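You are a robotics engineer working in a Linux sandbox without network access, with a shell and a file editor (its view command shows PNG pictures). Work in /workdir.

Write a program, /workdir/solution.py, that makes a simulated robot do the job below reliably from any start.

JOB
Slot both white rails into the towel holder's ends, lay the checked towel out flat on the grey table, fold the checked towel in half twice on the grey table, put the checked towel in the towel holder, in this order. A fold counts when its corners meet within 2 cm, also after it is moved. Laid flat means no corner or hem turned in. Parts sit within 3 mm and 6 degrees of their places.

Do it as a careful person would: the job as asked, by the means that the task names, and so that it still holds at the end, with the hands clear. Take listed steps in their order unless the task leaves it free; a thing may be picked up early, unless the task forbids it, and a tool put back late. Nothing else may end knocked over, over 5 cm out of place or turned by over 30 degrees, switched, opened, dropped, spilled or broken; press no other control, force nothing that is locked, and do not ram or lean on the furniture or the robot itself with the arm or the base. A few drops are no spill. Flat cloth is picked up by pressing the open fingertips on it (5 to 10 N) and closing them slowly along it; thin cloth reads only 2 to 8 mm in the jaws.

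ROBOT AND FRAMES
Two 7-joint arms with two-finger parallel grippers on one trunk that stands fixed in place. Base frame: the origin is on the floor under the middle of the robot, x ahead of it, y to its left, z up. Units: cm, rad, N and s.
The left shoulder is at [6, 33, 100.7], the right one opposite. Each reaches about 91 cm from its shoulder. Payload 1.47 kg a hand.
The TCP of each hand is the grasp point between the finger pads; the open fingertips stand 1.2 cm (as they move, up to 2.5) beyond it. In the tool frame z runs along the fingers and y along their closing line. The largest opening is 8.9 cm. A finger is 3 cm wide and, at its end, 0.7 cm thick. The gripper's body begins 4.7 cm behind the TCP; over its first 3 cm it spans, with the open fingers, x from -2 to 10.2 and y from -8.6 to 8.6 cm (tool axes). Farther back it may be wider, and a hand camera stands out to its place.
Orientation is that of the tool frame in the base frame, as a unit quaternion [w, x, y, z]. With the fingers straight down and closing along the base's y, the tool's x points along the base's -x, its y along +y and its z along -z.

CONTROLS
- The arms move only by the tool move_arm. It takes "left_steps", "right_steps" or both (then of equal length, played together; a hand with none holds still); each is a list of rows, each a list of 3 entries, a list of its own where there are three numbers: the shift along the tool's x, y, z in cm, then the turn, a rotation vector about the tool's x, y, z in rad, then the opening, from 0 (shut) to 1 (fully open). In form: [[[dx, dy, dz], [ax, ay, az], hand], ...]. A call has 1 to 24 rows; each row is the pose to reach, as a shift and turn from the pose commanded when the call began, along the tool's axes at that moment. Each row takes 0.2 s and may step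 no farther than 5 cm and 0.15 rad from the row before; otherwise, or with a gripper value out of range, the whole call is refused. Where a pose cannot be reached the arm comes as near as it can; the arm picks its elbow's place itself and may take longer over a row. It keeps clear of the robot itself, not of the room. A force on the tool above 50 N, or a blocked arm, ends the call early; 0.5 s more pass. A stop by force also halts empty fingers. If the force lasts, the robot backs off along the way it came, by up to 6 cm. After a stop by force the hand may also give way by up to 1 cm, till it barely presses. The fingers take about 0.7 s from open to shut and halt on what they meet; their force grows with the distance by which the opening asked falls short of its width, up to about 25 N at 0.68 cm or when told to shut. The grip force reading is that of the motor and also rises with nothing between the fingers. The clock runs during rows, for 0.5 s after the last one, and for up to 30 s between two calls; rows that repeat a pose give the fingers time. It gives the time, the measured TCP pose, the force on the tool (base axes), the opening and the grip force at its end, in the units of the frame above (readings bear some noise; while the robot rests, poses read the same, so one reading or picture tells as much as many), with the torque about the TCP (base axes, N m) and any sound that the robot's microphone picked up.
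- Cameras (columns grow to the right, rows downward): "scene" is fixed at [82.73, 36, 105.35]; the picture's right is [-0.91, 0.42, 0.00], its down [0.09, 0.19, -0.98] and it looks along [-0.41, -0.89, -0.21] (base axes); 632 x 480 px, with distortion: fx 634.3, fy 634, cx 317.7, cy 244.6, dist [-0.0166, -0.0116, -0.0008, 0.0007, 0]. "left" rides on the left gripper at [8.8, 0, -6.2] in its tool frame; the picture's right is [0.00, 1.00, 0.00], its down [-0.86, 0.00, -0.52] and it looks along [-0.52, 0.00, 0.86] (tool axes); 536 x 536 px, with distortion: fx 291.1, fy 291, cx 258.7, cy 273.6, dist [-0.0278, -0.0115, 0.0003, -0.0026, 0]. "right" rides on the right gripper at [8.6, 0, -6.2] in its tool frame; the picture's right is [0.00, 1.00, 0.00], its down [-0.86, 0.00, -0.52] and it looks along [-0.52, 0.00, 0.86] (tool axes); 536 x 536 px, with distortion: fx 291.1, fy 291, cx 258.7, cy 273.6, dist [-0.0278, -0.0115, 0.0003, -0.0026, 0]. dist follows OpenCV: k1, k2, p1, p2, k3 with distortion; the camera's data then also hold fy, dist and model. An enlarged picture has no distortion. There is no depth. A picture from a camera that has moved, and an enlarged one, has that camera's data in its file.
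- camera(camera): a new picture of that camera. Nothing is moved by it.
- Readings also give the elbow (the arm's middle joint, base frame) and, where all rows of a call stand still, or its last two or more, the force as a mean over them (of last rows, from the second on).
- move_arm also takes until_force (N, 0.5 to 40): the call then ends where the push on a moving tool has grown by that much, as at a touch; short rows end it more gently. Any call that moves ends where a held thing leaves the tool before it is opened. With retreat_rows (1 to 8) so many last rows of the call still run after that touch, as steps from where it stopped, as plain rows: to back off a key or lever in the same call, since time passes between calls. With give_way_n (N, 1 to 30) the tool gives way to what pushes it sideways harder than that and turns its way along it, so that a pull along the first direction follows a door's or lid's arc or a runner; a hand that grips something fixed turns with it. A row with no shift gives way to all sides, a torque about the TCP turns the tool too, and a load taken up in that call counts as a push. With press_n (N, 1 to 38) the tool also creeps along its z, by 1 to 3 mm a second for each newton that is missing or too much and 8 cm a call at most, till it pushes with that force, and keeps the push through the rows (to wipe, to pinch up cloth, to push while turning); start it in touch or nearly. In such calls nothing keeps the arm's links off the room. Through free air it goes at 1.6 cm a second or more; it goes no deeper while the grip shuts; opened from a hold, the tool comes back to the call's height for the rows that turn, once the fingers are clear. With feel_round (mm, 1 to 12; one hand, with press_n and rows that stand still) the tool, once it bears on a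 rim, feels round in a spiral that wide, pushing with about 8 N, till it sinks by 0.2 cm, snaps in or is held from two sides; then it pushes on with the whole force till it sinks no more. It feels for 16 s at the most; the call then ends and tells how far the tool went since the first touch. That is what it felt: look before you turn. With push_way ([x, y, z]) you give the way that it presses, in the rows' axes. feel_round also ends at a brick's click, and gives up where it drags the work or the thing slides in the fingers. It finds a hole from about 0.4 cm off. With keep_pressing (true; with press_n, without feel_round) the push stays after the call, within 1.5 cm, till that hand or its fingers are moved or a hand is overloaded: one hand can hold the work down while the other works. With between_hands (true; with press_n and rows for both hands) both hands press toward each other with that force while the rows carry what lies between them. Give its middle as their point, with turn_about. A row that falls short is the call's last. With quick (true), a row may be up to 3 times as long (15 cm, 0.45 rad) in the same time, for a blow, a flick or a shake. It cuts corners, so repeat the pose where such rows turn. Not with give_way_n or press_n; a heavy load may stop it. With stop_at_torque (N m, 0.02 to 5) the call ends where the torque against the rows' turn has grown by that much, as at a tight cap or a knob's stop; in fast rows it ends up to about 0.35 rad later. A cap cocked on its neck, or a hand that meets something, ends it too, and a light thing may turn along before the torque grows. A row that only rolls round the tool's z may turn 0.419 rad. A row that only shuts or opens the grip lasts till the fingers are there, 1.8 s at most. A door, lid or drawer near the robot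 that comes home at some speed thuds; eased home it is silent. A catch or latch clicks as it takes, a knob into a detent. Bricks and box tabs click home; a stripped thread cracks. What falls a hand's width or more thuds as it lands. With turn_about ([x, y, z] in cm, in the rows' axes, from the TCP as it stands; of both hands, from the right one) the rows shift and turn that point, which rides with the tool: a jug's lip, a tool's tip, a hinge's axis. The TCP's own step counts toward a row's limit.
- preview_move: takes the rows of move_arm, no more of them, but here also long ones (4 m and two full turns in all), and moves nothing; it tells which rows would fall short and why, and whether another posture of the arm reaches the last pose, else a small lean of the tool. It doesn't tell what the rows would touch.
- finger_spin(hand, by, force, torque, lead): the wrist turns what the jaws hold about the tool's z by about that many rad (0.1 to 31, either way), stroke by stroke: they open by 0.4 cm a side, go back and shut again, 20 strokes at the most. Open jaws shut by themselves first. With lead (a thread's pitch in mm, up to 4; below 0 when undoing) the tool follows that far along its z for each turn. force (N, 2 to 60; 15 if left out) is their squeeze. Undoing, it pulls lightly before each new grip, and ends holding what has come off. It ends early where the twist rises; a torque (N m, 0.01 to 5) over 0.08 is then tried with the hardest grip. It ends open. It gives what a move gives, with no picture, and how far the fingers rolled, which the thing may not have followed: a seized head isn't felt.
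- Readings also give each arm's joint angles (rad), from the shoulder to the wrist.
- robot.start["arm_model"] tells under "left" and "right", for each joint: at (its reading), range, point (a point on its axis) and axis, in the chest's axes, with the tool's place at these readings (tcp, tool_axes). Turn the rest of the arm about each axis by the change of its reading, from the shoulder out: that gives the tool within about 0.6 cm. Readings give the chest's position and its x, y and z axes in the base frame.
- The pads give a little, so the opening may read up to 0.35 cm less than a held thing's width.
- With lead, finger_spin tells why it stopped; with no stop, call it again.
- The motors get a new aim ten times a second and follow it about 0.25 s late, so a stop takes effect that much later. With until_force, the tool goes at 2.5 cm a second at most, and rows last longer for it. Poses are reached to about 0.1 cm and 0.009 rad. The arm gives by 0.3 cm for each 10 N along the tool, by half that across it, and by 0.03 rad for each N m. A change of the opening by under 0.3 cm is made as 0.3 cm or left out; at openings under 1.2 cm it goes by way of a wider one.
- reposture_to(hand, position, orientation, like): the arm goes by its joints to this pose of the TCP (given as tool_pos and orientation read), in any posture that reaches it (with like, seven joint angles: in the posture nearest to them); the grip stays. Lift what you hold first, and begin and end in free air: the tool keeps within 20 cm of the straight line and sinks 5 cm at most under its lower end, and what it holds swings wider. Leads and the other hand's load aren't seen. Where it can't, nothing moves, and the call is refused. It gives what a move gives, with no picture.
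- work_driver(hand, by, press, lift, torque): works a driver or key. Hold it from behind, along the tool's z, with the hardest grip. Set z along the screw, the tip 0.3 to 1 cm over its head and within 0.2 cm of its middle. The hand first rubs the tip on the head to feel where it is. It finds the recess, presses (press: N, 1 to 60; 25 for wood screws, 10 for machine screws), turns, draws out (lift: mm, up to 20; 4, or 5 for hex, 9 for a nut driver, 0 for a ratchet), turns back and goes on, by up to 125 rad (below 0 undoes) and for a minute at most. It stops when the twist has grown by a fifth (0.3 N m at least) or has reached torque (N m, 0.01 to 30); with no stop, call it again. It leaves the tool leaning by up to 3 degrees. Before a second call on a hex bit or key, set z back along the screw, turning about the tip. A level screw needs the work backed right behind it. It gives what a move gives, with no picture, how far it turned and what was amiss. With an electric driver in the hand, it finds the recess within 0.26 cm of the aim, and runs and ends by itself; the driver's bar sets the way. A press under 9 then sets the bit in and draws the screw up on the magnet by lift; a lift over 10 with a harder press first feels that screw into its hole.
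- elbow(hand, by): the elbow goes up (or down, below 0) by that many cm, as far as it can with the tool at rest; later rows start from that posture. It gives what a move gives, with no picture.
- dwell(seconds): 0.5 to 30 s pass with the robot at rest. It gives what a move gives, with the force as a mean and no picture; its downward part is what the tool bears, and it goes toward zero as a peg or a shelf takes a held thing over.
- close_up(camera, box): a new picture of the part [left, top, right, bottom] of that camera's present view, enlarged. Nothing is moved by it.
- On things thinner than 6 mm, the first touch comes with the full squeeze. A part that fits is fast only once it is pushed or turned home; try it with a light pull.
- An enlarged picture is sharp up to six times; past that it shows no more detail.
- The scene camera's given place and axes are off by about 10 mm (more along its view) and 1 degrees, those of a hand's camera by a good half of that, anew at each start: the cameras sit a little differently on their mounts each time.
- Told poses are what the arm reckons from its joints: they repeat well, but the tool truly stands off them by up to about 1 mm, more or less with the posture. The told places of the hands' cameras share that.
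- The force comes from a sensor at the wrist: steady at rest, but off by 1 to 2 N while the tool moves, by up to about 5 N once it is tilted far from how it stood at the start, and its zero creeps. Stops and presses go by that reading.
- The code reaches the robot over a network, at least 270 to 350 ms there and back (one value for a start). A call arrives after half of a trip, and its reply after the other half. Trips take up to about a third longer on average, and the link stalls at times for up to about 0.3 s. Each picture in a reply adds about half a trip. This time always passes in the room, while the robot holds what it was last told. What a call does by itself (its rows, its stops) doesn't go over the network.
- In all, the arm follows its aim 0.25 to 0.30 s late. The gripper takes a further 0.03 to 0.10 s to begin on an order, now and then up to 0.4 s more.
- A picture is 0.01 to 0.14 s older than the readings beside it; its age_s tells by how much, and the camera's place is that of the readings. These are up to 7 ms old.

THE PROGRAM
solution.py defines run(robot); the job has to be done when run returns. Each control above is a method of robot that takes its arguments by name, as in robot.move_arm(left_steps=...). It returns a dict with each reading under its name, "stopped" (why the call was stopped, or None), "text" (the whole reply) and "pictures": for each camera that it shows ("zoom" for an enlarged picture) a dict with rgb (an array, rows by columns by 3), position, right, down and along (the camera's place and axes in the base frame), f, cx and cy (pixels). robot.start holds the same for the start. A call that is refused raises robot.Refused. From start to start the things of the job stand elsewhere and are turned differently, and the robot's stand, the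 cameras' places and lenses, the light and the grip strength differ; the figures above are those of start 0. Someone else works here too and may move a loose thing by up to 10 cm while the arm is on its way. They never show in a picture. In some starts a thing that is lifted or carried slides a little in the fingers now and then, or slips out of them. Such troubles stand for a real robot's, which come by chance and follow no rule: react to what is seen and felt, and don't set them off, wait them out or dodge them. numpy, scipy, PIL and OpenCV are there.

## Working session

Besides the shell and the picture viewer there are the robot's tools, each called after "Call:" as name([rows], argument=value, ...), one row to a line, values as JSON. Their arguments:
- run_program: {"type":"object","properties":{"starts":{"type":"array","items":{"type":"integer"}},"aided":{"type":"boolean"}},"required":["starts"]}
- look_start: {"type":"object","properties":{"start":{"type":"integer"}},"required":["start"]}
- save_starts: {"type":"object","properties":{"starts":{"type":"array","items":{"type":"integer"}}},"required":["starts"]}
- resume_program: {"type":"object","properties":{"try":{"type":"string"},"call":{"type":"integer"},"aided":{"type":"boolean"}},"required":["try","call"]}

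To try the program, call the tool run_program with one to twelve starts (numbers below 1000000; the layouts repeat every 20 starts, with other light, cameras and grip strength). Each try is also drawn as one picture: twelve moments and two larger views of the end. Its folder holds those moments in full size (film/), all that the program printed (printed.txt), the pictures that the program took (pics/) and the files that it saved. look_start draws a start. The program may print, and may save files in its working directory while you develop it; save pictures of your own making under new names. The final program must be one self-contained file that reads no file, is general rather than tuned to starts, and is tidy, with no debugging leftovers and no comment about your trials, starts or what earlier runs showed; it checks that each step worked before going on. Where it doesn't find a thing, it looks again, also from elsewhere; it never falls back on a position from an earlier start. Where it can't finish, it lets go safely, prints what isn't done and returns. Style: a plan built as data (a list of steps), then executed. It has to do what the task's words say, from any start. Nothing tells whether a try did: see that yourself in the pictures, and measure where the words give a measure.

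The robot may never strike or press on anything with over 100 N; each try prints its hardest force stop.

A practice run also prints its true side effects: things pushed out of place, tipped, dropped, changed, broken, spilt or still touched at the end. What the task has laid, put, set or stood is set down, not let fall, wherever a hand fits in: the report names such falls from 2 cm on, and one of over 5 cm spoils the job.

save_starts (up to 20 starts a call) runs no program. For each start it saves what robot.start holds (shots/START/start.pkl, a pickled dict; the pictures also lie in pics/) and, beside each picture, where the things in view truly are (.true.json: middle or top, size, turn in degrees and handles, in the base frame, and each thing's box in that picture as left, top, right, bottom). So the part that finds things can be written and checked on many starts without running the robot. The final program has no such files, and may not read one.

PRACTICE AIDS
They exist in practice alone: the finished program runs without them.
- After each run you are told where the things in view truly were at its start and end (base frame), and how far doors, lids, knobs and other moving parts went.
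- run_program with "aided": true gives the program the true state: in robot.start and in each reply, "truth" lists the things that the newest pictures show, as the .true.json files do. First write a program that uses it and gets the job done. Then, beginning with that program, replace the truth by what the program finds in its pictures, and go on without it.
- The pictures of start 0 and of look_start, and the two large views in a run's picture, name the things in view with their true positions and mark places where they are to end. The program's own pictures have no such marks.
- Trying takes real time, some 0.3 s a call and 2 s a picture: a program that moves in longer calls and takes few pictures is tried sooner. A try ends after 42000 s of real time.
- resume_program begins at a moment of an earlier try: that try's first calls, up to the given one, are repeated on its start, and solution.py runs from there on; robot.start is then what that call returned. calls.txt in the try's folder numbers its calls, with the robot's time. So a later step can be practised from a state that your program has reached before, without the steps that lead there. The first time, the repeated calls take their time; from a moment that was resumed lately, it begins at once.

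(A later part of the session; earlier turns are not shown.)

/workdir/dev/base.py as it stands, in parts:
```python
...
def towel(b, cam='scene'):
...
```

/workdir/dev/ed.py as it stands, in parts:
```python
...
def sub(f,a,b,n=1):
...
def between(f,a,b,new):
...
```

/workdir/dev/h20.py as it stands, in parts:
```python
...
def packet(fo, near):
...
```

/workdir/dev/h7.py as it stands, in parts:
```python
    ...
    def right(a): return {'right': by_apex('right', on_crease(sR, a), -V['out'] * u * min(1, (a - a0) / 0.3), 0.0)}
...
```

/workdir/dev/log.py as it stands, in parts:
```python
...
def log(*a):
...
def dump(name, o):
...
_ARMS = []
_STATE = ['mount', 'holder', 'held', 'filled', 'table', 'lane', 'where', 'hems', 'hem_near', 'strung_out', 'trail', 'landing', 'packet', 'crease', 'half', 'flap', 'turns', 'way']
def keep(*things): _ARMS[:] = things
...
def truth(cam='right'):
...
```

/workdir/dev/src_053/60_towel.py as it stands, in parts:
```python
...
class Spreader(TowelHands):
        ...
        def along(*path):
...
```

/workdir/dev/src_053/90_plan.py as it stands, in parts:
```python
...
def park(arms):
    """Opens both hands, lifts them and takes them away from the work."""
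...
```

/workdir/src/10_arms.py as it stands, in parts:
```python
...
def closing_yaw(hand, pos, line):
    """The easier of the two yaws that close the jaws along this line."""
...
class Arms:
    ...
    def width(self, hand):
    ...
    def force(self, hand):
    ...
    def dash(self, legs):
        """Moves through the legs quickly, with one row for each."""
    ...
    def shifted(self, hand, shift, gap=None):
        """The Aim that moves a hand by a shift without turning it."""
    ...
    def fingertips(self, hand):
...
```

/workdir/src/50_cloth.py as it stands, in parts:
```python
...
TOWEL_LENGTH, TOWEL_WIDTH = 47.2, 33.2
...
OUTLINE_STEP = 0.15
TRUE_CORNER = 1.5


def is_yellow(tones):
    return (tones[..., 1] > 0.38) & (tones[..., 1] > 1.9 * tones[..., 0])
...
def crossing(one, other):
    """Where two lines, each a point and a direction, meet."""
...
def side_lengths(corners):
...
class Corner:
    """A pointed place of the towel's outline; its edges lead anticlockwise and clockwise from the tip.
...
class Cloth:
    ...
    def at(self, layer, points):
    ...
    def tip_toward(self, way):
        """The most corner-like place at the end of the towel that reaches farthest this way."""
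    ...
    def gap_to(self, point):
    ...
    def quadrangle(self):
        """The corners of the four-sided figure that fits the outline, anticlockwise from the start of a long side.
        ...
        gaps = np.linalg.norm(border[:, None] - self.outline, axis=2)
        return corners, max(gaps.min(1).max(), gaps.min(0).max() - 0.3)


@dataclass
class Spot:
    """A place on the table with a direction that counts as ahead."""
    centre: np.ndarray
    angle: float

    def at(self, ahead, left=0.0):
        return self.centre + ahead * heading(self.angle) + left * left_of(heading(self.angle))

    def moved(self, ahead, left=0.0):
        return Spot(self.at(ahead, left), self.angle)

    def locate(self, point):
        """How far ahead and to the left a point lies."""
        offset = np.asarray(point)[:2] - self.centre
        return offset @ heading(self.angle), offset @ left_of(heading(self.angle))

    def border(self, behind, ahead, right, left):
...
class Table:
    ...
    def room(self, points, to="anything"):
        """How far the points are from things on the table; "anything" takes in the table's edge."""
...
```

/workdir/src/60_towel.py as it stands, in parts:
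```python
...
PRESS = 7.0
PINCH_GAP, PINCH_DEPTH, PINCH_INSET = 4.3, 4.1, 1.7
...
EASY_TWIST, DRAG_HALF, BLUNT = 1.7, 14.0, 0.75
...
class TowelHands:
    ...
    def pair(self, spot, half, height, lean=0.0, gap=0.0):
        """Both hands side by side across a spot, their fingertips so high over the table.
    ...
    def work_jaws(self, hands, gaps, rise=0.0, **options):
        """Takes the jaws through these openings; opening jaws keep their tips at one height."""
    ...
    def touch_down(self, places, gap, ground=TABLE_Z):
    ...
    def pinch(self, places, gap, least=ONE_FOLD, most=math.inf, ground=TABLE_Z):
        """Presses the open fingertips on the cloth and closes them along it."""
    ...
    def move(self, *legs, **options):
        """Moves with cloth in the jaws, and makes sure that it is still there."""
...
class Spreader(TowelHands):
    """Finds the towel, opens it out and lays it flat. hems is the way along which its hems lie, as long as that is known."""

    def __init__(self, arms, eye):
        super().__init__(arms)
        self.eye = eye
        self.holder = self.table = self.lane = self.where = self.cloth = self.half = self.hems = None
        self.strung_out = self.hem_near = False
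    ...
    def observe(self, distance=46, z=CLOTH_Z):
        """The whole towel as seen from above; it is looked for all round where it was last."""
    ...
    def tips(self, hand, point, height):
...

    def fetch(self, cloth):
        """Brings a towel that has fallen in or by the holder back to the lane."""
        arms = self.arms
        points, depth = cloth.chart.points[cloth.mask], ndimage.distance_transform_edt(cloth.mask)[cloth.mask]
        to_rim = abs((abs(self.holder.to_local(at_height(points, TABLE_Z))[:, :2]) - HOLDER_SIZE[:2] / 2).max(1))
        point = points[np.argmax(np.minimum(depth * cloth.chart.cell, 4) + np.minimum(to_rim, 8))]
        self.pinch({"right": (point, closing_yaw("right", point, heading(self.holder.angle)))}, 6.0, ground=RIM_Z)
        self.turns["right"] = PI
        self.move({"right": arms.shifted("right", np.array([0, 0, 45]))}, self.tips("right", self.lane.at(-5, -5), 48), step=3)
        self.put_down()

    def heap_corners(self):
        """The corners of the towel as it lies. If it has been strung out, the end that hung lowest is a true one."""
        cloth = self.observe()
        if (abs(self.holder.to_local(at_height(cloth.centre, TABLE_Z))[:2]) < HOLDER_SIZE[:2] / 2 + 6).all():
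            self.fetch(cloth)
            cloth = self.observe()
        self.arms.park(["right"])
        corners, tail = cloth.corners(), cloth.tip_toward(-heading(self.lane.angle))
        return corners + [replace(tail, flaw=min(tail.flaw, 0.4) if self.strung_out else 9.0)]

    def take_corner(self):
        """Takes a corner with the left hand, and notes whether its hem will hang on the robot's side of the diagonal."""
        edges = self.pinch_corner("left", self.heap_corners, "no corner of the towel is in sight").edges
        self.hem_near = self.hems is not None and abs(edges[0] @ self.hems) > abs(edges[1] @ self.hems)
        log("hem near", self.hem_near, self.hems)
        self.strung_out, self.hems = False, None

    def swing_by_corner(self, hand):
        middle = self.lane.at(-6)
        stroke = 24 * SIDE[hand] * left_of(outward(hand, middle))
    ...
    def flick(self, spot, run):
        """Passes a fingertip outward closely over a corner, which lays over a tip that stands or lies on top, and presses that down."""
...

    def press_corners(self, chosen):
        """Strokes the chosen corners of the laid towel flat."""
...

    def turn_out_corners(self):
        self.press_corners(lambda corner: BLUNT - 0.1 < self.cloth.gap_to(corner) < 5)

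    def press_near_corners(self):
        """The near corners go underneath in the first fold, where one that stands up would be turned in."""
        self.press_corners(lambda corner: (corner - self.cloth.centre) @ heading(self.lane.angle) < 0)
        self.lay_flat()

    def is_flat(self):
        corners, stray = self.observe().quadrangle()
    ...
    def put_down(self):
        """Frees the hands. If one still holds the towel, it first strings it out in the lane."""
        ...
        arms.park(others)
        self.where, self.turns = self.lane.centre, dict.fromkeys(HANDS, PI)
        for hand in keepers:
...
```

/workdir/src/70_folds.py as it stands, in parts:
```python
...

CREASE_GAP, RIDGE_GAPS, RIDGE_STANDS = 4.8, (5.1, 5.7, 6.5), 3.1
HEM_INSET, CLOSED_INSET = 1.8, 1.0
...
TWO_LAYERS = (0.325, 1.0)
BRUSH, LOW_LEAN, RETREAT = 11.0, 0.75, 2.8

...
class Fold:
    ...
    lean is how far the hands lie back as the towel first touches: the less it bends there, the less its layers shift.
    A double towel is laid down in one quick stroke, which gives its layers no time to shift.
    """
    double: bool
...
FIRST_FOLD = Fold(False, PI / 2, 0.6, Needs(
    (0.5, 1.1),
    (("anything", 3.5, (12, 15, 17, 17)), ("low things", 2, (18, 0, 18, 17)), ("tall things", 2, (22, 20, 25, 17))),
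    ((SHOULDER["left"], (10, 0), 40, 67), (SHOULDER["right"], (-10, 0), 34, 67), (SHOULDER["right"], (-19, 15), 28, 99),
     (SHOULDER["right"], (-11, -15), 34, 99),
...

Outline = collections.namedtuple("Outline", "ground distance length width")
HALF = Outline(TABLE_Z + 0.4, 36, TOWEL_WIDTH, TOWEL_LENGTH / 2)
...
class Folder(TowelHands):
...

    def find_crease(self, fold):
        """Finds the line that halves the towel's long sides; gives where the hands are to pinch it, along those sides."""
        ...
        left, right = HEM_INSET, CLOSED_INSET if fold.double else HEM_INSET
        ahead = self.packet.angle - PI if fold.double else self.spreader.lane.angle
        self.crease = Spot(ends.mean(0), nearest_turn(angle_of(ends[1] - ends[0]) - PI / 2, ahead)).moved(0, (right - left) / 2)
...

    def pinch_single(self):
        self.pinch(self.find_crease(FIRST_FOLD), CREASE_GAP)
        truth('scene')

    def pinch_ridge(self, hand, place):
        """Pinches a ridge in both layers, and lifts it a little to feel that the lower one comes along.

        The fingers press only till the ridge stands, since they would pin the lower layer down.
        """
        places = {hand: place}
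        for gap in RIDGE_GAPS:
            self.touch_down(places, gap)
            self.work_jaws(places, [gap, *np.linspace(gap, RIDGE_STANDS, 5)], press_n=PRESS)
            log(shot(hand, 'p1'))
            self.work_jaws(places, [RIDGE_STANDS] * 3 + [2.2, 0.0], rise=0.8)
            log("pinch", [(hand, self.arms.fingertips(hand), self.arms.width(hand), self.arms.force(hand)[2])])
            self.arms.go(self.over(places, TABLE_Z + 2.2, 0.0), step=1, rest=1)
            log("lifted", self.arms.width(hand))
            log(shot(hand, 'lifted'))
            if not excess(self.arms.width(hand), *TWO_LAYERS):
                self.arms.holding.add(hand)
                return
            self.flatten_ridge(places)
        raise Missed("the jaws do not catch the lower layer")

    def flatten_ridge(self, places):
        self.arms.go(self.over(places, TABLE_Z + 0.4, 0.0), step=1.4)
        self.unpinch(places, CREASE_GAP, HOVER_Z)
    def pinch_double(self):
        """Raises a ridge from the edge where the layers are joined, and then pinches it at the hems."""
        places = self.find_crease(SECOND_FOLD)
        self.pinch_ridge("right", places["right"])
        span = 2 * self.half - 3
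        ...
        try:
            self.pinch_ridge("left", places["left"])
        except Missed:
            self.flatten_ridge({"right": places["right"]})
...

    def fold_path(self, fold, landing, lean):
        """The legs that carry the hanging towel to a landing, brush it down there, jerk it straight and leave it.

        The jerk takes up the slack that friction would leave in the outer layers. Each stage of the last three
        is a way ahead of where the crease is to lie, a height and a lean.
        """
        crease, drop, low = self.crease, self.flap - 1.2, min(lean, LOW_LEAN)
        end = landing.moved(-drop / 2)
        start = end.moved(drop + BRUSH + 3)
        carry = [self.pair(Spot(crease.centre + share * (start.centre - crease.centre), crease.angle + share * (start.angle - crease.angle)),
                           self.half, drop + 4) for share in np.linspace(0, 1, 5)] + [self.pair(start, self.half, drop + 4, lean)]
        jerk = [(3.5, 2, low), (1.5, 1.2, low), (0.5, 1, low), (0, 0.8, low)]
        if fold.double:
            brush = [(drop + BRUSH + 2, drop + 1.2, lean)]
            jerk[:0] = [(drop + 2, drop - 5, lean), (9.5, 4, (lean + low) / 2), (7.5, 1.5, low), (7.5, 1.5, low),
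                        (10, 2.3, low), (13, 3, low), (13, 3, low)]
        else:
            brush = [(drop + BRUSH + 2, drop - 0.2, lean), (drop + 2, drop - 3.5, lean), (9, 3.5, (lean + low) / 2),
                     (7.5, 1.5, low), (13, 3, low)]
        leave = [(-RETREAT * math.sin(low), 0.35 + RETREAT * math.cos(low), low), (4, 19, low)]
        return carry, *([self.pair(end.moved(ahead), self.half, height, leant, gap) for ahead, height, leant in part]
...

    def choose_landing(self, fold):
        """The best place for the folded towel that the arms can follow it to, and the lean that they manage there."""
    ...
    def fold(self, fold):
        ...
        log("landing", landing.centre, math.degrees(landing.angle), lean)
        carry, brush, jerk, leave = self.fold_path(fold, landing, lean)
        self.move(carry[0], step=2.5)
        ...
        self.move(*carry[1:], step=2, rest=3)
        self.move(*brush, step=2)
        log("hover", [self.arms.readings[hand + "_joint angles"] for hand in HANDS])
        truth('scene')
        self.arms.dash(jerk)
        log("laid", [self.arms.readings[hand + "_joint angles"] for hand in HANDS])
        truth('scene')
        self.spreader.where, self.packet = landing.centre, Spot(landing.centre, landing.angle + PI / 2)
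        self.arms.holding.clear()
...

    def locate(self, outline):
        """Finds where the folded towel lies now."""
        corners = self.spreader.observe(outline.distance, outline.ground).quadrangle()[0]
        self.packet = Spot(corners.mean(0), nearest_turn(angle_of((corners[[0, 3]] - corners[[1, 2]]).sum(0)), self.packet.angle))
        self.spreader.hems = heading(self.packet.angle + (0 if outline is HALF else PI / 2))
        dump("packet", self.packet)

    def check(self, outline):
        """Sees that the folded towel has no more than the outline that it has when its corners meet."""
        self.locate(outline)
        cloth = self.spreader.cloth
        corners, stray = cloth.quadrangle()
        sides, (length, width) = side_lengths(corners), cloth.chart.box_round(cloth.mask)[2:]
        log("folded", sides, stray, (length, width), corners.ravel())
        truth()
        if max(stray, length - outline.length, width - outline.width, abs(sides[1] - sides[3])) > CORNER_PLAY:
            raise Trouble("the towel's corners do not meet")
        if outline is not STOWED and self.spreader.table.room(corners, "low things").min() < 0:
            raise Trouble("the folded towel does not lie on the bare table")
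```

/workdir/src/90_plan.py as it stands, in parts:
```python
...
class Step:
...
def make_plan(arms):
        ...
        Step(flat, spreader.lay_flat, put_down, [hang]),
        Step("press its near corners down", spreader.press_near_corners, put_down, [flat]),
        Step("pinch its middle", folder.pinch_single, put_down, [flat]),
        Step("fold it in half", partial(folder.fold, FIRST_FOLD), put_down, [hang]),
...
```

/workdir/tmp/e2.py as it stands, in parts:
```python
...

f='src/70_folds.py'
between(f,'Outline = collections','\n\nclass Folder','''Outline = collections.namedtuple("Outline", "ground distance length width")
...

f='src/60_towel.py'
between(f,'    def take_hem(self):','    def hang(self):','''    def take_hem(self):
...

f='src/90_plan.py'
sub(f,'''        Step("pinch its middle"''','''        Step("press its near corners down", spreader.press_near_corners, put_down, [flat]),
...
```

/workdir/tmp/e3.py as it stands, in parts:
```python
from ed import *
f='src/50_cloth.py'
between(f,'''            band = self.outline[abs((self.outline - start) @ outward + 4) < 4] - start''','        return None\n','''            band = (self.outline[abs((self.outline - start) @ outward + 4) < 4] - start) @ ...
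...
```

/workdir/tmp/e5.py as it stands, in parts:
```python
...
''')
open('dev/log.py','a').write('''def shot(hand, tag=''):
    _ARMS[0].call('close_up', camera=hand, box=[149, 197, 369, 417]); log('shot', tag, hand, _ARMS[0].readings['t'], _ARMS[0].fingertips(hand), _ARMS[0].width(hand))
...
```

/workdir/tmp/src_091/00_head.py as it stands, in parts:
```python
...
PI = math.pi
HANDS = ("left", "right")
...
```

```bash
cd /workdir; cp -r src tmp/src_ctx25; PYTHONPATH=dev python3 - <<'EOF'
from ed import *
f='src/50_cloth.py'
sub(f,"TRUE_CORNER = 1.5\n","TRUE_CORNER = 1.5\nCHECK_SIZE = 5.93\nStripes = collections.namedtuple(\"Stripes\", \"corner ways offsets stray\")\n")
sub(f,"""        return corners, max(gaps.min(1).max(), gaps.min(0).max() - 0.3)
""",'''        return corners, max(gaps.min(1).max(), gaps.min(0).max() - 0.3)

    def stripes(self, ahead):
        """The two sets of stripes near the outline's corner that lies ahead and to the right.

        Each set has a way that leads inward across it, and an offset from that corner. stray is the white area that is in neither.
        """
        chart, corners, yellowness = self.chart, self.quadrangle()[0], self.tones[..., 1]
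        corner = corners[np.argmax(corners @ heading(ahead - PI / 4))]
        near = ~chart.grown(~self.mask, 1.0) & (np.linalg.norm(chart.points - corner, axis=-1) < 19)
        white = chart.points[near & (yellowness < 0.6 * np.median(yellowness[self.mask]))] - corner
        ways, offsets = np.zeros((2, 2)), np.zeros(2)
        for k, inward in enumerate((ahead + PI, ahead + PI / 2)):
            trials = [heading(inward + turn) for turn in np.linspace(-0.12, 0.12, 49)]
            counts = np.array([np.histogram(white @ way % CHECK_SIZE, 120, (0, CHECK_SIZE))[0] for way in trials], float)
            best, place = np.unravel_index(ndimage.gaussian_filter1d(counts, 6, mode="wrap").argmax(), counts.shape)
            ways[k], offsets[k] = trials[best], (place + 0.5) / 120 * CHECK_SIZE
        off_stripe = abs((white @ ways.T - offsets + CHECK_SIZE / 2) % CHECK_SIZE - CHECK_SIZE / 2).min(1) > 0.7
        return Stripes(corner, ways, offsets, off_stripe.sum() * chart.cell**2)
''')

f='src/70_folds.py'
sub(f,"CREASE_GAP, RIDGE_GAPS, RIDGE_STANDS = 4.8, (5.1, 5.7, 6.5), 3.1","CREASE_GAP, RIDGE_GAP, RIDGE_STANDS = 4.8, 5.1, 3.1")
sub(f,"BRUSH, LOW_LEAN, RETREAT = 11.0, 0.75, 2.8","RUN_UP, LOW_LEAN, RETREAT = 14.0, 0.75, 2.8")
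sub(f,"    A double towel is laid down in one quick stroke, which gives its layers no time to shift.\n","")
between(f,"Outline = collections","    def find_crease",'''Outline = collections.namedtuple("Outline", "ground distance length width turn")
HALF = Outline(TABLE_Z + 0.4, 36, TOWEL_WIDTH, TOWEL_LENGTH / 2, PI / 2)
QUARTER = Outline(TABLE_Z + 0.8, 30, TOWEL_LENGTH / 2, TOWEL_WIDTH / 2, 0.0)
STOWED = QUARTER._replace(ground=FLOOR_Z + 0.8)
CORNER_PLAY, STRAY_WHITE = 2.15, 6.0


class Folder(TowelHands):
    """Folds the flat towel. packet is where it lies after a fold, facing its hems.

    The flat towel's far right corner stays on top through both folds; margins tells how far the stripes run from it.
    shear is how much longer the flat towel's diagonal to the far left is than the other one.
    """

    def __init__(self, arms, spreader):
        super().__init__(arms)
        self.spreader = spreader
        self.packet = self.crease = self.half = self.flap = self.margins = self.shear = None

''')
sub(f,"ahead = self.packet.angle - PI if fold.double","ahead = self.packet.angle - PI / 2 if fold.double")
between(f,"    def pinch_single(self):","    def flatten_ridge",'''    def pinch_single(self):
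        places, cloth = self.find_crease(FIRST_FOLD), self.spreader.cloth
        corners = cloth.quadrangle()[0]
        self.margins = cloth.stripes(self.crease.angle).offsets
        self.shear = sum(np.linalg.norm(corner - corners.mean(0)) * np.sign(np.prod(self.crease.locate(corner))) for corner in corners)
        log("margins", self.margins, "shear", self.shear)
        self.pinch(places, CREASE_GAP)
        truth('scene')

    def pinch_ridge(self, hand, point, yaw, shifts):
        """Pinches a ridge in both layers; tries it at these shifts across the crease till the lower one comes along.

        The fingers press only till the ridge stands, since they would pin the lower layer down.
        """
        for shift in shifts:
            places = {hand: (point + shift * heading(self.crease.angle), yaw)}
            self.touch_down(places, RIDGE_GAP)
            self.work_jaws(places, [RIDGE_GAP, *np.linspace(RIDGE_GAP, RIDGE_STANDS, 5)], press_n=PRESS)
            self.work_jaws(places, [RIDGE_STANDS] * 3 + [2.2, 0.0], rise=0.8)
            log("pinch", [(hand, self.arms.fingertips(hand), self.arms.width(hand), self.arms.force(hand)[2])])
            if not excess(self.arms.width(hand), *TWO_LAYERS):
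                self.arms.holding.add(hand)
                return
            self.flatten_ridge(places)
        raise Missed("the jaws do not catch the lower layer")

''')
sub(f,'''        """Raises a ridge from the edge where the layers are joined, and then pinches it at the hems."""''','''        """Raises a ridge from the edge where the layers are joined, and then pinches it at the hems, which shear has set apart."""''')
sub(f,'''self.pinch_ridge("right", places["right"])''','''self.pinch_ridge("right", *places["right"], (0.0, 0.4, -0.4))''')
sub(f,'''        try:
            self.pinch_ridge("left", places["left"])''','''        try:
            self.pinch_ridge("left", *places["left"], np.sign(self.shear) * (min(0.4 * abs(self.shear), 0.45) + np.array([0.0, 0.4, -0.5])))''')
between(f,"    def fold_path(","    def choose_landing",'''    def fold_path(self, fold, landing, lean):
        """The legs that carry the hanging towel to a landing, that lay it down there in one quick stroke, and that leave it.

        The stroke swings the hems out, so that they trail as they touch and no corner turns under. It ends with a jerk,
        which takes up the slack that friction would leave in the outer layers. Each stage is a way ahead of where
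        the crease is to lie, a height and a lean.
        """
        crease, drop, low = self.crease, self.flap - 1.2, min(lean, LOW_LEAN)
        end = landing.moved(-drop / 2)
        start = end.moved(drop + RUN_UP)
        carry = [self.pair(Spot(crease.centre + share * (start.centre - crease.centre), crease.angle + share * (start.angle - crease.angle)),
                           self.half, drop + 4) for share in np.linspace(0, 1, 5)] + [self.pair(start, self.half, drop + 3.5, lean)]
        swing = [(drop + RUN_UP - back, drop + over, lean) for back, over in ((5, 3), (10, 3), (5, 3), (0, 3), (9, -2), (16, -9))]
        down = [(9.5, 4, (lean + low) / 2)] if fold.double else [(13.5, 6.5, lean), (9, 3.5, lean)]
        jerk = [(ahead, height, low) for ahead, height in ((7.5, 1.5), (7.5, 1.5), (10, 2.3), (13, 3), (13, 3), (3.5, 2), (1.5, 1.2), (0.5, 1), (0, 0.8))]
        leave = [(-RETREAT * math.sin(low), 0.35 + RETREAT * math.cos(low), low), (4, 19, low)]
        return carry, *([self.pair(end.moved(ahead), self.half, height, leant, gap) for ahead, height, leant in part]
                        for part, gap in ((swing + down + jerk, 0.0), (leave, 1.5)))

''')
sub(f,"carry, brush, jerk, leave = self","carry, stroke, leave = self")
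sub(f,"        self.move(*brush, step=2)\n","")
sub(f,"self.arms.dash(jerk)","self.arms.dash(stroke)")
sub(f,"Spot(landing.centre, landing.angle + PI / 2)","Spot(landing.centre, landing.angle + fold.double * PI / 2)")
between(f,"    def locate(self, outline):",None,'''    def locate(self, outline):
        """Finds where the folded towel lies now."""
        corners = self.spreader.observe(outline.distance, outline.ground).quadrangle()[0]
        angle = angle_of((corners[[0, 3]] - corners[[1, 2]]).sum(0)) + outline.turn
        self.packet = Spot(corners.mean(0), nearest_turn(angle, self.packet.angle))
        self.spreader.hems = left_of(heading(angle))
        dump("packet", self.packet)

    def top_corner(self, stripes):
        """The top layer's corner, as its stripes place it."""
        inward = [nearest_turn(shift, 1.0, CHECK_SIZE) for shift in stripes.offsets - self.margins]
        return Corner(stripes.corner + np.linalg.solve(stripes.ways, inward), np.array([-left_of(stripes.ways[0]), left_of(stripes.ways[1])]), 0.0)

    def corner_spread(self, top):
        """How far apart the four corners of the twice folded towel lie.

        Inner layers show where they stand proud of the top one. The bottom layer is as much too narrow as the top one is too wide.
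        """
        cloth = self.spreader.cloth
        around = cloth.outline[np.linalg.norm(cloth.outline - top.tip, axis=1) < 4 + cloth.gap_to(top.tip)]
        beside, beyond = ((top.tip - around) @ top.edges.T).max(0)
        one, other = sorted(cloth.quadrangle()[0], key=lambda corner: corner @ top.edges[0])[2:]
        lag = max(2 * math.dist(top.tip, crossing((top.tip, top.edges[0]), (one, unit(other - one)))) + 0.5 - TOWEL_WIDTH, 0)
        log("proud", beyond, beside, "lag", lag)
        return max(math.dist(*pair) for pair in itertools.combinations([(0, 0), (-0.6 * beside, beside), (beyond - 0.1, -lag)], 2))

    def check(self, outline):
        """Sees from the folded towel's outline and stripes that its corners meet."""
        self.locate(outline)
        cloth = self.spreader.cloth
        (corners, stray), stripes = cloth.quadrangle(), cloth.stripes(self.packet.angle)
        sides, (length, width) = side_lengths(corners), cloth.chart.box_round(cloth.mask)[2:]
        self.spreader.top_corner = top = self.top_corner(stripes)
        spread = math.dist(top.tip, stripes.corner) if outline is HALF else self.corner_spread(top)
        log("spread", spread, "stray white", stripes.stray, top.tip)
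        log("folded", sides, stray, (length, width), corners.ravel())
        truth()
        if max(spread, stray, length - outline.length, width - outline.width, abs(sides[1] - sides[3])) > CORNER_PLAY or stripes.stray > STRAY_WHITE:
            raise Trouble("the towel's corners do not meet")
        if outline is not STOWED and self.spreader.table.room(corners, "low things").min() < 0:
            raise Trouble("the folded towel does not lie on the bare table")


''')

f='src/60_towel.py'
sub(f,'''    """Finds the towel, opens it out and lays it flat. hems is the way along which its hems lie, as long as that is known."""''','''    """Finds the towel, opens it out and lays it flat.

    As long as they are known, hems is the way along which its hems lie, and top_corner a true corner that lies on top.
    """''')
sub(f,"self.half = self.hems = None","self.half = self.hems = self.top_corner = None")
between(f,"    def fetch(self, cloth):","    def take_corner",'''    def fetch(self, cloth):
        """Brings a towel that lies in or by the holder back to the lane, if possible by a corner."""
        arms, top = self.arms, self.top_corner
        points, depth = cloth.chart.points[cloth.mask], ndimage.distance_transform_edt(cloth.mask)[cloth.mask] * cloth.chart.cell
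        to_rim = abs((abs(self.holder.to_local(at_height(points, TABLE_Z))[:, :2]) - [SLOT_OFFSET - 2, HOLDER_SIZE[1] / 2]).max(1))
        if top:
            merit = 3 * np.minimum(to_rim, 3.8) - np.linalg.norm(points - top.tip - [PINCH_INSET + 0.3, PINCH_DEPTH] @ top.edges, axis=1)
        else:
            merit = np.minimum(to_rim, 8) + np.minimum(depth, 4)
        point, self.hems, self.top_corner = points[np.argmax(merit)], None, None
        self.pinch({"right": (point, closing_yaw("right", point, heading(self.holder.angle)))}, PINCH_GAP if top else 6.0, ground=RIM_Z)
        self.turns["right"] = PI
        self.move({"right": arms.shifted("right", at_height((cloth.centre - point) / 2, 48))}, self.tips("right", self.lane.at(-5, -5), 55), step=3)
        self.put_down()

    def heap_corners(self):
        """The corners of the towel as it lies. If it has been strung out, the end that hung lowest is a true one."""
        cloth = self.observe()
        if self.top_corner and cloth.gap_to(self.top_corner.tip) > 3:
            self.top_corner = None
        if (abs(self.holder.to_local(at_height(cloth.centre, TABLE_Z))[:2]) < HOLDER_SIZE[:2] / 2 + 6).all():
            self.fetch(cloth)
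            cloth = self.observe()
        self.arms.park(["right"])
        if self.top_corner:
            return [self.top_corner]
        corners, tail = cloth.corners(), cloth.tip_toward(-heading(self.lane.angle))
        return corners + [replace(tail, flaw=min(tail.flaw, 0.4) if self.strung_out else 9.0)]

''')
sub(f,"self.strung_out, self.hems = False, None","self.strung_out, self.hems, self.top_corner = False, None, None")
sub(f,"self.where, self.turns = self.lane.centre, dict.fromkeys(HANDS, PI)","self.where, self.top_corner, self.turns = self.lane.centre, None, dict.fromkeys(HANDS, PI)")
between(f,"    def press_corners(self, chosen):","    def is_flat",'''    def turn_out_corners(self):
        """Strokes flat those corners of the laid towel that look blunt."""
        corners = self.cloth.quadrangle()[0]
        for corner, before, after in zip(corners, np.roll(corners, 1, 0), np.roll(corners, -1, 0)):
            gap = self.cloth.gap_to(corner)
            if BLUNT - 0.1 < gap < 5:
                self.flick(Spot(corner, angle_of(unit(corner - before) + unit(corner - after))), 2.5 + 2 * gap)

''')
sub('src/90_plan.py','''        Step("press its near corners down", spreader.press_near_corners, put_down, [flat]),\n''','')
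sub('dev/log.py',"'turns', 'way']","'turns', 'way', 'margins', 'shear', 'top_corner']")
EOF
grep -n "SLOT_OFFSET\b.*=" src/*.py | head -3; sed -n '/^class Spot/,/^class Table/p' src/50_cloth.py; cat dev/mock.py | head -70; cat dev/h30.py
```

```text
src/30_holder.py:6:SLOT_OFFSET, SLOT_WIDTH, RIB = 15.6, 1.8, 0.4
class Spot:
    """A place on the table with a direction that counts as ahead."""
    centre: np.ndarray
    angle: float

    def at(self, ahead, left=0.0):
        return self.centre + ahead * heading(self.angle) + left * left_of(heading(self.angle))

    def moved(self, ahead, left=0.0):
        return Spot(self.at(ahead, left), self.angle)

    def locate(self, point):
        """How far ahead and to the left a point lies."""
        offset = np.asarray(point)[:2] - self.centre
        return offset @ heading(self.angle), offset @ left_of(heading(self.angle))

    def border(self, behind, ahead, right, left):
        corners = [self.at(-behind, -right), self.at(ahead, -right), self.at(ahead, left), self.at(-behind, left)]
        return np.concatenate([np.linspace(corners[k - 1], corners[k], 24) for k in range(4)])


class Table:
"""Kinematics-only dry run of the towel steps: python3 mock.py RUN..."""
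from kit import *
from scipy.spatial.transform import Rotation as R
from dataclasses import replace
import math
S.shot=S.peek=S.truth=lambda *a:None; S.keep=lambda *a:None
V='-v' in sys.argv
if not V: S.log=lambda *a:None
class Robot:
    class Refused(Exception): pass
    def __init__(s):
        s.p={'left':np.array([28.,38,108]),'right':np.array([21.,-66,108])}; s.a={h:S.orientation(math.pi) for h in s.p}; s.w={h:8.89 for h in s.p}; s.t=0; s.span=50; s.notes=[]
        s.start=s.reply()
    def reply(s,stopped=None):
        r=dict(t=s.t,stopped=stopped,text='')
        for h in s.p:
            x,y,z,w=R.from_matrix(s.a[h]).as_quat(); aim=S.Aim.of(s.p[h],s.a[h])
            roll=S.nearest_turn(aim.yaw-S.easy_yaw(h,s.p[h]),0,2*math.pi)*(1 if h=='left' else -1)
            r.update({h+'_tool_pos':s.p[h].tolist(),h+'_orientation':[w,x,y,z],h+'_gripper_width':max(s.w[h],.5),h+'_wrist_force':[0,0,0],h+'_joint angles':S.PLAIN_POSTURE[h][:6]+[roll]})
        return r
    def move_arm(s,quick=False,**k):
        p0={h:s.p[h].copy() for h in s.p}; a0=dict(s.a); n=max(len(k.get(h+'_steps',[])) for h in s.p); assert n<=24
        for i in range(n):
            for h in s.p:
                if h+'_steps' not in k: continue
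                d,r,g=k[h+'_steps'][i]; p=p0[h]+a0[h]@d; a=a0[h]@R.from_rotvec(r).as_matrix(); m=3 if quick else 1
                assert np.linalg.norm(p-s.p[h])<=5*m and R.from_matrix(a.T@s.a[h]).magnitude()<=.15*m,('row',i,h,p-s.p[h],R.from_matrix(a.T@s.a[h]).magnitude())
                s.p[h],s.a[h],s.w[h]=p,a,g*8.89
                if S.stretch(h,p,a)>64.9: s.notes.append(f'{h} stretched {p.round()}')
                tw=abs(S.nearest_turn(S.Aim.of(p,a).yaw-S.easy_yaw(h,p),0,2*math.pi))
                if tw>2.5: s.notes.append(f'{h} twist {tw:.1f}')
            s.t+=.2
            if k.get('until_force')==4 and 'left_steps' in k and np.linalg.norm(s.p['left']-s.p['right'])>s.span: return s.reply('force')
        s.t+=.9
        return s.reply()
    def dwell(s,seconds): s.t+=seconds; return s.reply()
    def preview_move(s,**k): return {'every row is in reach':1}
    def reposture_to(s,**k): return s.reply()
class Fake:
    def __init__(s,spot,l,w): s.spot=spot; s.c=S.rectangle(spot.centre,spot.angle,l,w); s.centre=spot.centre; s.l=l
    def quadrangle(s): return s.c,0
    def hem_toward(s,way): return s.spot.moved(s.l/2)
    def gap_to(s,p): return 0
def un(o):
    if isinstance(o,list): return [un(b) for b in o]
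    if isinstance(o,dict) and '_class' in o:
        x=object.__new__(getattr(S,o['_class'])); x.__dict__.update({k:un(v) for k,v in o.items() if k!='_class'}); return x
    return o
def corner(p,a): return S.Corner(p,np.array([S.heading(a-math.pi/4),S.heading(a+math.pi/4)]),.3)
PLOTS=[]
for run in [a for a in sys.argv[1:] if a[0]!='-']:
    st=pickle.load(open(sorted(glob.glob(f'/workdir/runs/{run}/state_*'))[-1],'rb'))
    if st[2]['table'] is None: continue
    rb=Robot(); arms=S.Arms(rb); eye=S.Eye(arms); work=S.HolderWork(arms,eye); sp=S.Spreader(arms,eye); fo=S.Folder(arms,sp); so=S.Stower(arms,fo,work)
    work.holder=sp.holder=un(st[1]['holder']); sp.table=un(st[2]['table']); sp.lane=lane=next(sp.table.spots(*S.LANE))
    print(run,'lane',lane.centre,round(math.degrees(lane.angle)),'edge',sp.table.edge)
    def do(name,f):
        t=rb.t; f()
        if rb.notes or V: print('  ',name,round(rb.t-t),sorted(set(rb.notes))[:3]); rb.notes.clear()
    do('corner',lambda:sp.pinch_corner('left',lambda:[corner(lane.at(5,8),-2.5)],''))
    sp.glance=lambda p,h:types.SimpleNamespace(tip_toward=lambda w:corner(p-[0,3],1.2),corners=lambda:[corner(p+[-2,5],3.1)])
    do('diagonal',sp.take_diagonal)
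    old=sp.lay_flaps
    def lf(*s): old(*s); rb.span=26
    sp.lay_flaps=lf
    sp.hem_near='-m' in sys.argv; do('hem',sp.take_hem); do('back',sp.lay_back)
    do('drag',lambda:sp.drag(lane.moved(15),12.5,-8))
    sp.cloth=Fake(lane.moved(sp.farthest(12.5,73)-29),46.5,33.2); do('turn',sp.turn_over); do('relay',sp.relay); do('smooth',lambda:sp.drag(S.Spot(sp.where,lane.angle).moved(22),14,max(4,-lane.locate(sp.where)[0]))); print('   lies at',np.round(lane.locate(sp.where),1),end='')
    sp.cloth=Fake(S.Spot(sp.where,lane.angle),46.5,33.2); arms.go(S.PARKED); sp.cloth.gap_to=lambda p:1; do('flick',sp.turn_out_corners); arms.go(S.PARKED); print('  near corners',[round(min(math.dist(c,S.SHOULDER[h][:2]) for h in S.HANDS)) for c in sp.cloth.c],end='')
    do('pinch1',fo.pinch_single); do('fold1',lambda:fo.fold(S.FIRST_FOLD)); print('  L1',fo.packet.centre,round(math.degrees(fo.packet.angle))-90,end='')
_begin = begin
_FOLDED = []
def begin(step):
    t = _ARMS[0].readings['t']
    again = 'a corner' in step.name or 'lay the towel flat' in step.name
    if 'fold it in half' in step.name: _FOLDED.append(t)
    if (_FOLDED and again) or (t > CAP and ('a corner' in step.name or 'rail' in step.name)): raise SystemError('time')
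    _begin(step)
CAP = 620
def run(robot):
    arms = Arms(robot)
    try: print([s.name for s in execute(make_plan(arms), arms)])
    except SystemError: print('time cap')
```

```bash
cd /workdir; wc -l src/*; cat dev/mock.py | head -150
```

```text
    76 src/00_head.py
   249 src/10_arms.py
   146 src/20_view.py
   282 src/30_holder.py
   306 src/40_rails.py
   269 src/50_cloth.py
   511 src/60_towel.py
   207 src/70_folds.py
   176 src/80_stow.py
    92 src/90_plan.py
  2314 total
"""Kinematics-only dry run of the towel steps: python3 mock.py RUN..."""
from kit import *
from scipy.spatial.transform import Rotation as R
from dataclasses import replace
import math
S.shot=S.peek=S.truth=lambda *a:None; S.keep=lambda *a:None
V='-v' in sys.argv
if not V: S.log=lambda *a:None
class Robot:
    class Refused(Exception): pass
    def __init__(s):
        s.p={'left':np.array([28.,38,108]),'right':np.array([21.,-66,108])}; s.a={h:S.orientation(math.pi) for h in s.p}; s.w={h:8.89 for h in s.p}; s.t=0; s.span=50; s.notes=[]
        s.start=s.reply()
    def reply(s,stopped=None):
        r=dict(t=s.t,stopped=stopped,text='')
        for h in s.p:
            x,y,z,w=R.from_matrix(s.a[h]).as_quat(); aim=S.Aim.of(s.p[h],s.a[h])
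            roll=S.nearest_turn(aim.yaw-S.easy_yaw(h,s.p[h]),0,2*math.pi)*(1 if h=='left' else -1)
            r.update({h+'_tool_pos':s.p[h].tolist(),h+'_orientation':[w,x,y,z],h+'_gripper_width':max(s.w[h],.5),h+'_wrist_force':[0,0,0],h+'_joint angles':S.PLAIN_POSTURE[h][:6]+[roll]})
        return r
    def move_arm(s,quick=False,**k):
        p0={h:s.p[h].copy() for h in s.p}; a0=dict(s.a); n=max(len(k.get(h+'_steps',[])) for h in s.p); assert n<=24
        for i in range(n):
            for h in s.p:
                if h+'_steps' not in k: continue
                d,r,g=k[h+'_steps'][i]; p=p0[h]+a0[h]@d; a=a0[h]@R.from_rotvec(r).as_matrix(); m=3 if quick else 1
                assert np.linalg.norm(p-s.p[h])<=5*m and R.from_matrix(a.T@s.a[h]).magnitude()<=.15*m,('row',i,h,p-s.p[h],R.from_matrix(a.T@s.a[h]).magnitude())
                s.p[h],s.a[h],s.w[h]=p,a,g*8.89
                if S.stretch(h,p,a)>64.9: s.notes.append(f'{h} stretched {p.round()}')
                tw=abs(S.nearest_turn(S.Aim.of(p,a).yaw-S.easy_yaw(h,p),0,2*math.pi))
                if tw>2.5: s.notes.append(f'{h} twist {tw:.1f}')
            s.t+=.2
            if k.get('until_force')==4 and 'left_steps' in k and np.linalg.norm(s.p['left']-s.p['right'])>s.span: return s.reply('force')
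        s.t+=.9
        return s.reply()
    def dwell(s,seconds): s.t+=seconds; return s.reply()
    def preview_move(s,**k): return {'every row is in reach':1}
    def reposture_to(s,**k): return s.reply()
class Fake:
    def __init__(s,spot,l,w): s.spot=spot; s.c=S.rectangle(spot.centre,spot.angle,l,w); s.centre=spot.centre; s.l=l
    def quadrangle(s): return s.c,0
    def hem_toward(s,way): return s.spot.moved(s.l/2)
    def gap_to(s,p): return 0
def un(o):
    if isinstance(o,list): return [un(b) for b in o]
    if isinstance(o,dict) and '_class' in o:
        x=object.__new__(getattr(S,o['_class'])); x.__dict__.update({k:un(v) for k,v in o.items() if k!='_class'}); return x
    return o
def corner(p,a): return S.Corner(p,np.array([S.heading(a-math.pi/4),S.heading(a+math.pi/4)]),.3)
PLOTS=[]
for run in [a for a in sys.argv[1:] if a[0]!='-']:
    st=pickle.load(open(sorted(glob.glob(f'/workdir/runs/{run}/state_*'))[-1],'rb'))
    if st[2]['table'] is None: continue
    rb=Robot(); arms=S.Arms(rb); eye=S.Eye(arms); work=S.HolderWork(arms,eye); sp=S.Spreader(arms,eye); fo=S.Folder(arms,sp); so=S.Stower(arms,fo,work)
    work.holder=sp.holder=un(st[1]['holder']); sp.table=un(st[2]['table']); sp.lane=lane=next(sp.table.spots(*S.LANE))
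    print(run,'lane',lane.centre,round(math.degrees(lane.angle)),'edge',sp.table.edge)
    def do(name,f):
        t=rb.t; f()
        if rb.notes or V: print('  ',name,round(rb.t-t),sorted(set(rb.notes))[:3]); rb.notes.clear()
    do('corner',lambda:sp.pinch_corner('left',lambda:[corner(lane.at(5,8),-2.5)],''))
    sp.glance=lambda p,h:types.SimpleNamespace(tip_toward=lambda w:corner(p-[0,3],1.2),corners=lambda:[corner(p+[-2,5],3.1)])
    do('diagonal',sp.take_diagonal)
    old=sp.lay_flaps
    def lf(*s): old(*s); rb.span=26
    sp.lay_flaps=lf
    sp.hem_near='-m' in sys.argv; do('hem',sp.take_hem); do('back',sp.lay_back)
    do('drag',lambda:sp.drag(lane.moved(15),12.5,-8))
    sp.cloth=Fake(lane.moved(sp.farthest(12.5,73)-29),46.5,33.2); do('turn',sp.turn_over); do('relay',sp.relay); do('smooth',lambda:sp.drag(S.Spot(sp.where,lane.angle).moved(22),14,max(4,-lane.locate(sp.where)[0]))); print('   lies at',np.round(lane.locate(sp.where),1),end='')
    sp.cloth=Fake(S.Spot(sp.where,lane.angle),46.5,33.2); arms.go(S.PARKED); sp.cloth.gap_to=lambda p:1; do('flick',sp.turn_out_corners); arms.go(S.PARKED); print('  near corners',[round(min(math.dist(c,S.SHOULDER[h][:2]) for h in S.HANDS)) for c in sp.cloth.c],end='')
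    do('pinch1',fo.pinch_single); do('fold1',lambda:fo.fold(S.FIRST_FOLD)); print('  L1',fo.packet.centre,round(math.degrees(fo.packet.angle))-90,end='')
    sp.cloth=Fake(fo.packet,33.2,23.2); arms.go(S.PARKED)
    do('pinch2',fo.pinch_double); do('fold2',lambda:fo.fold(S.SECOND_FOLD)); print('  L2',fo.packet.centre,round(math.degrees(fo.packet.angle))-90)
    sp.cloth=Fake(fo.packet,23.2,16.6); arms.go(S.PARKED)
    fo.check=lambda o:None; start=fo.packet; do('line',so.line_up); r=so.route; print('   route',round(math.degrees(r.home.angle)),round(r.bend,2),r.gate().centre,'cost',round(so.route_cost(r),1),'room',sp.table.room(S.packet_border(r.gate())).min()); do('scoop',so.scoop); do('tow',so.tow); PLOTS.append((run,work.holder,sp.table,lane,start,r)); arms.holding={'left'}; do('put',sp.put_down); do('park',lambda:S.clear_away(arms))

import maps
ims=[]
for run,holder,table,lane,start,r in PLOTS:
    im=maps.base(int(run.split('start')[1])%20,table,holder)
    maps.poly(im,S.rectangle(lane.centre,lane.angle,47.5,33.3),(0,160,0)); maps.poly(im,S.packet_border(start),(255,0,255)); maps.poly(im,S.packet_border(r.gate()),(255,0,0))
    cv2.polylines(im,[maps.px([r.gate().at(-7.4)]+[s.centre for s,_,_ in r.tow()])],False,(0,0,255),1); ims.append(im)
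while len(ims)%5: ims.append(ims[0]*0)
cv2.imwrite('/workdir/tmp/m.png',np.vstack([np.hstack(ims[i:i+5]) for i in range(0,len(ims),5)]))
```

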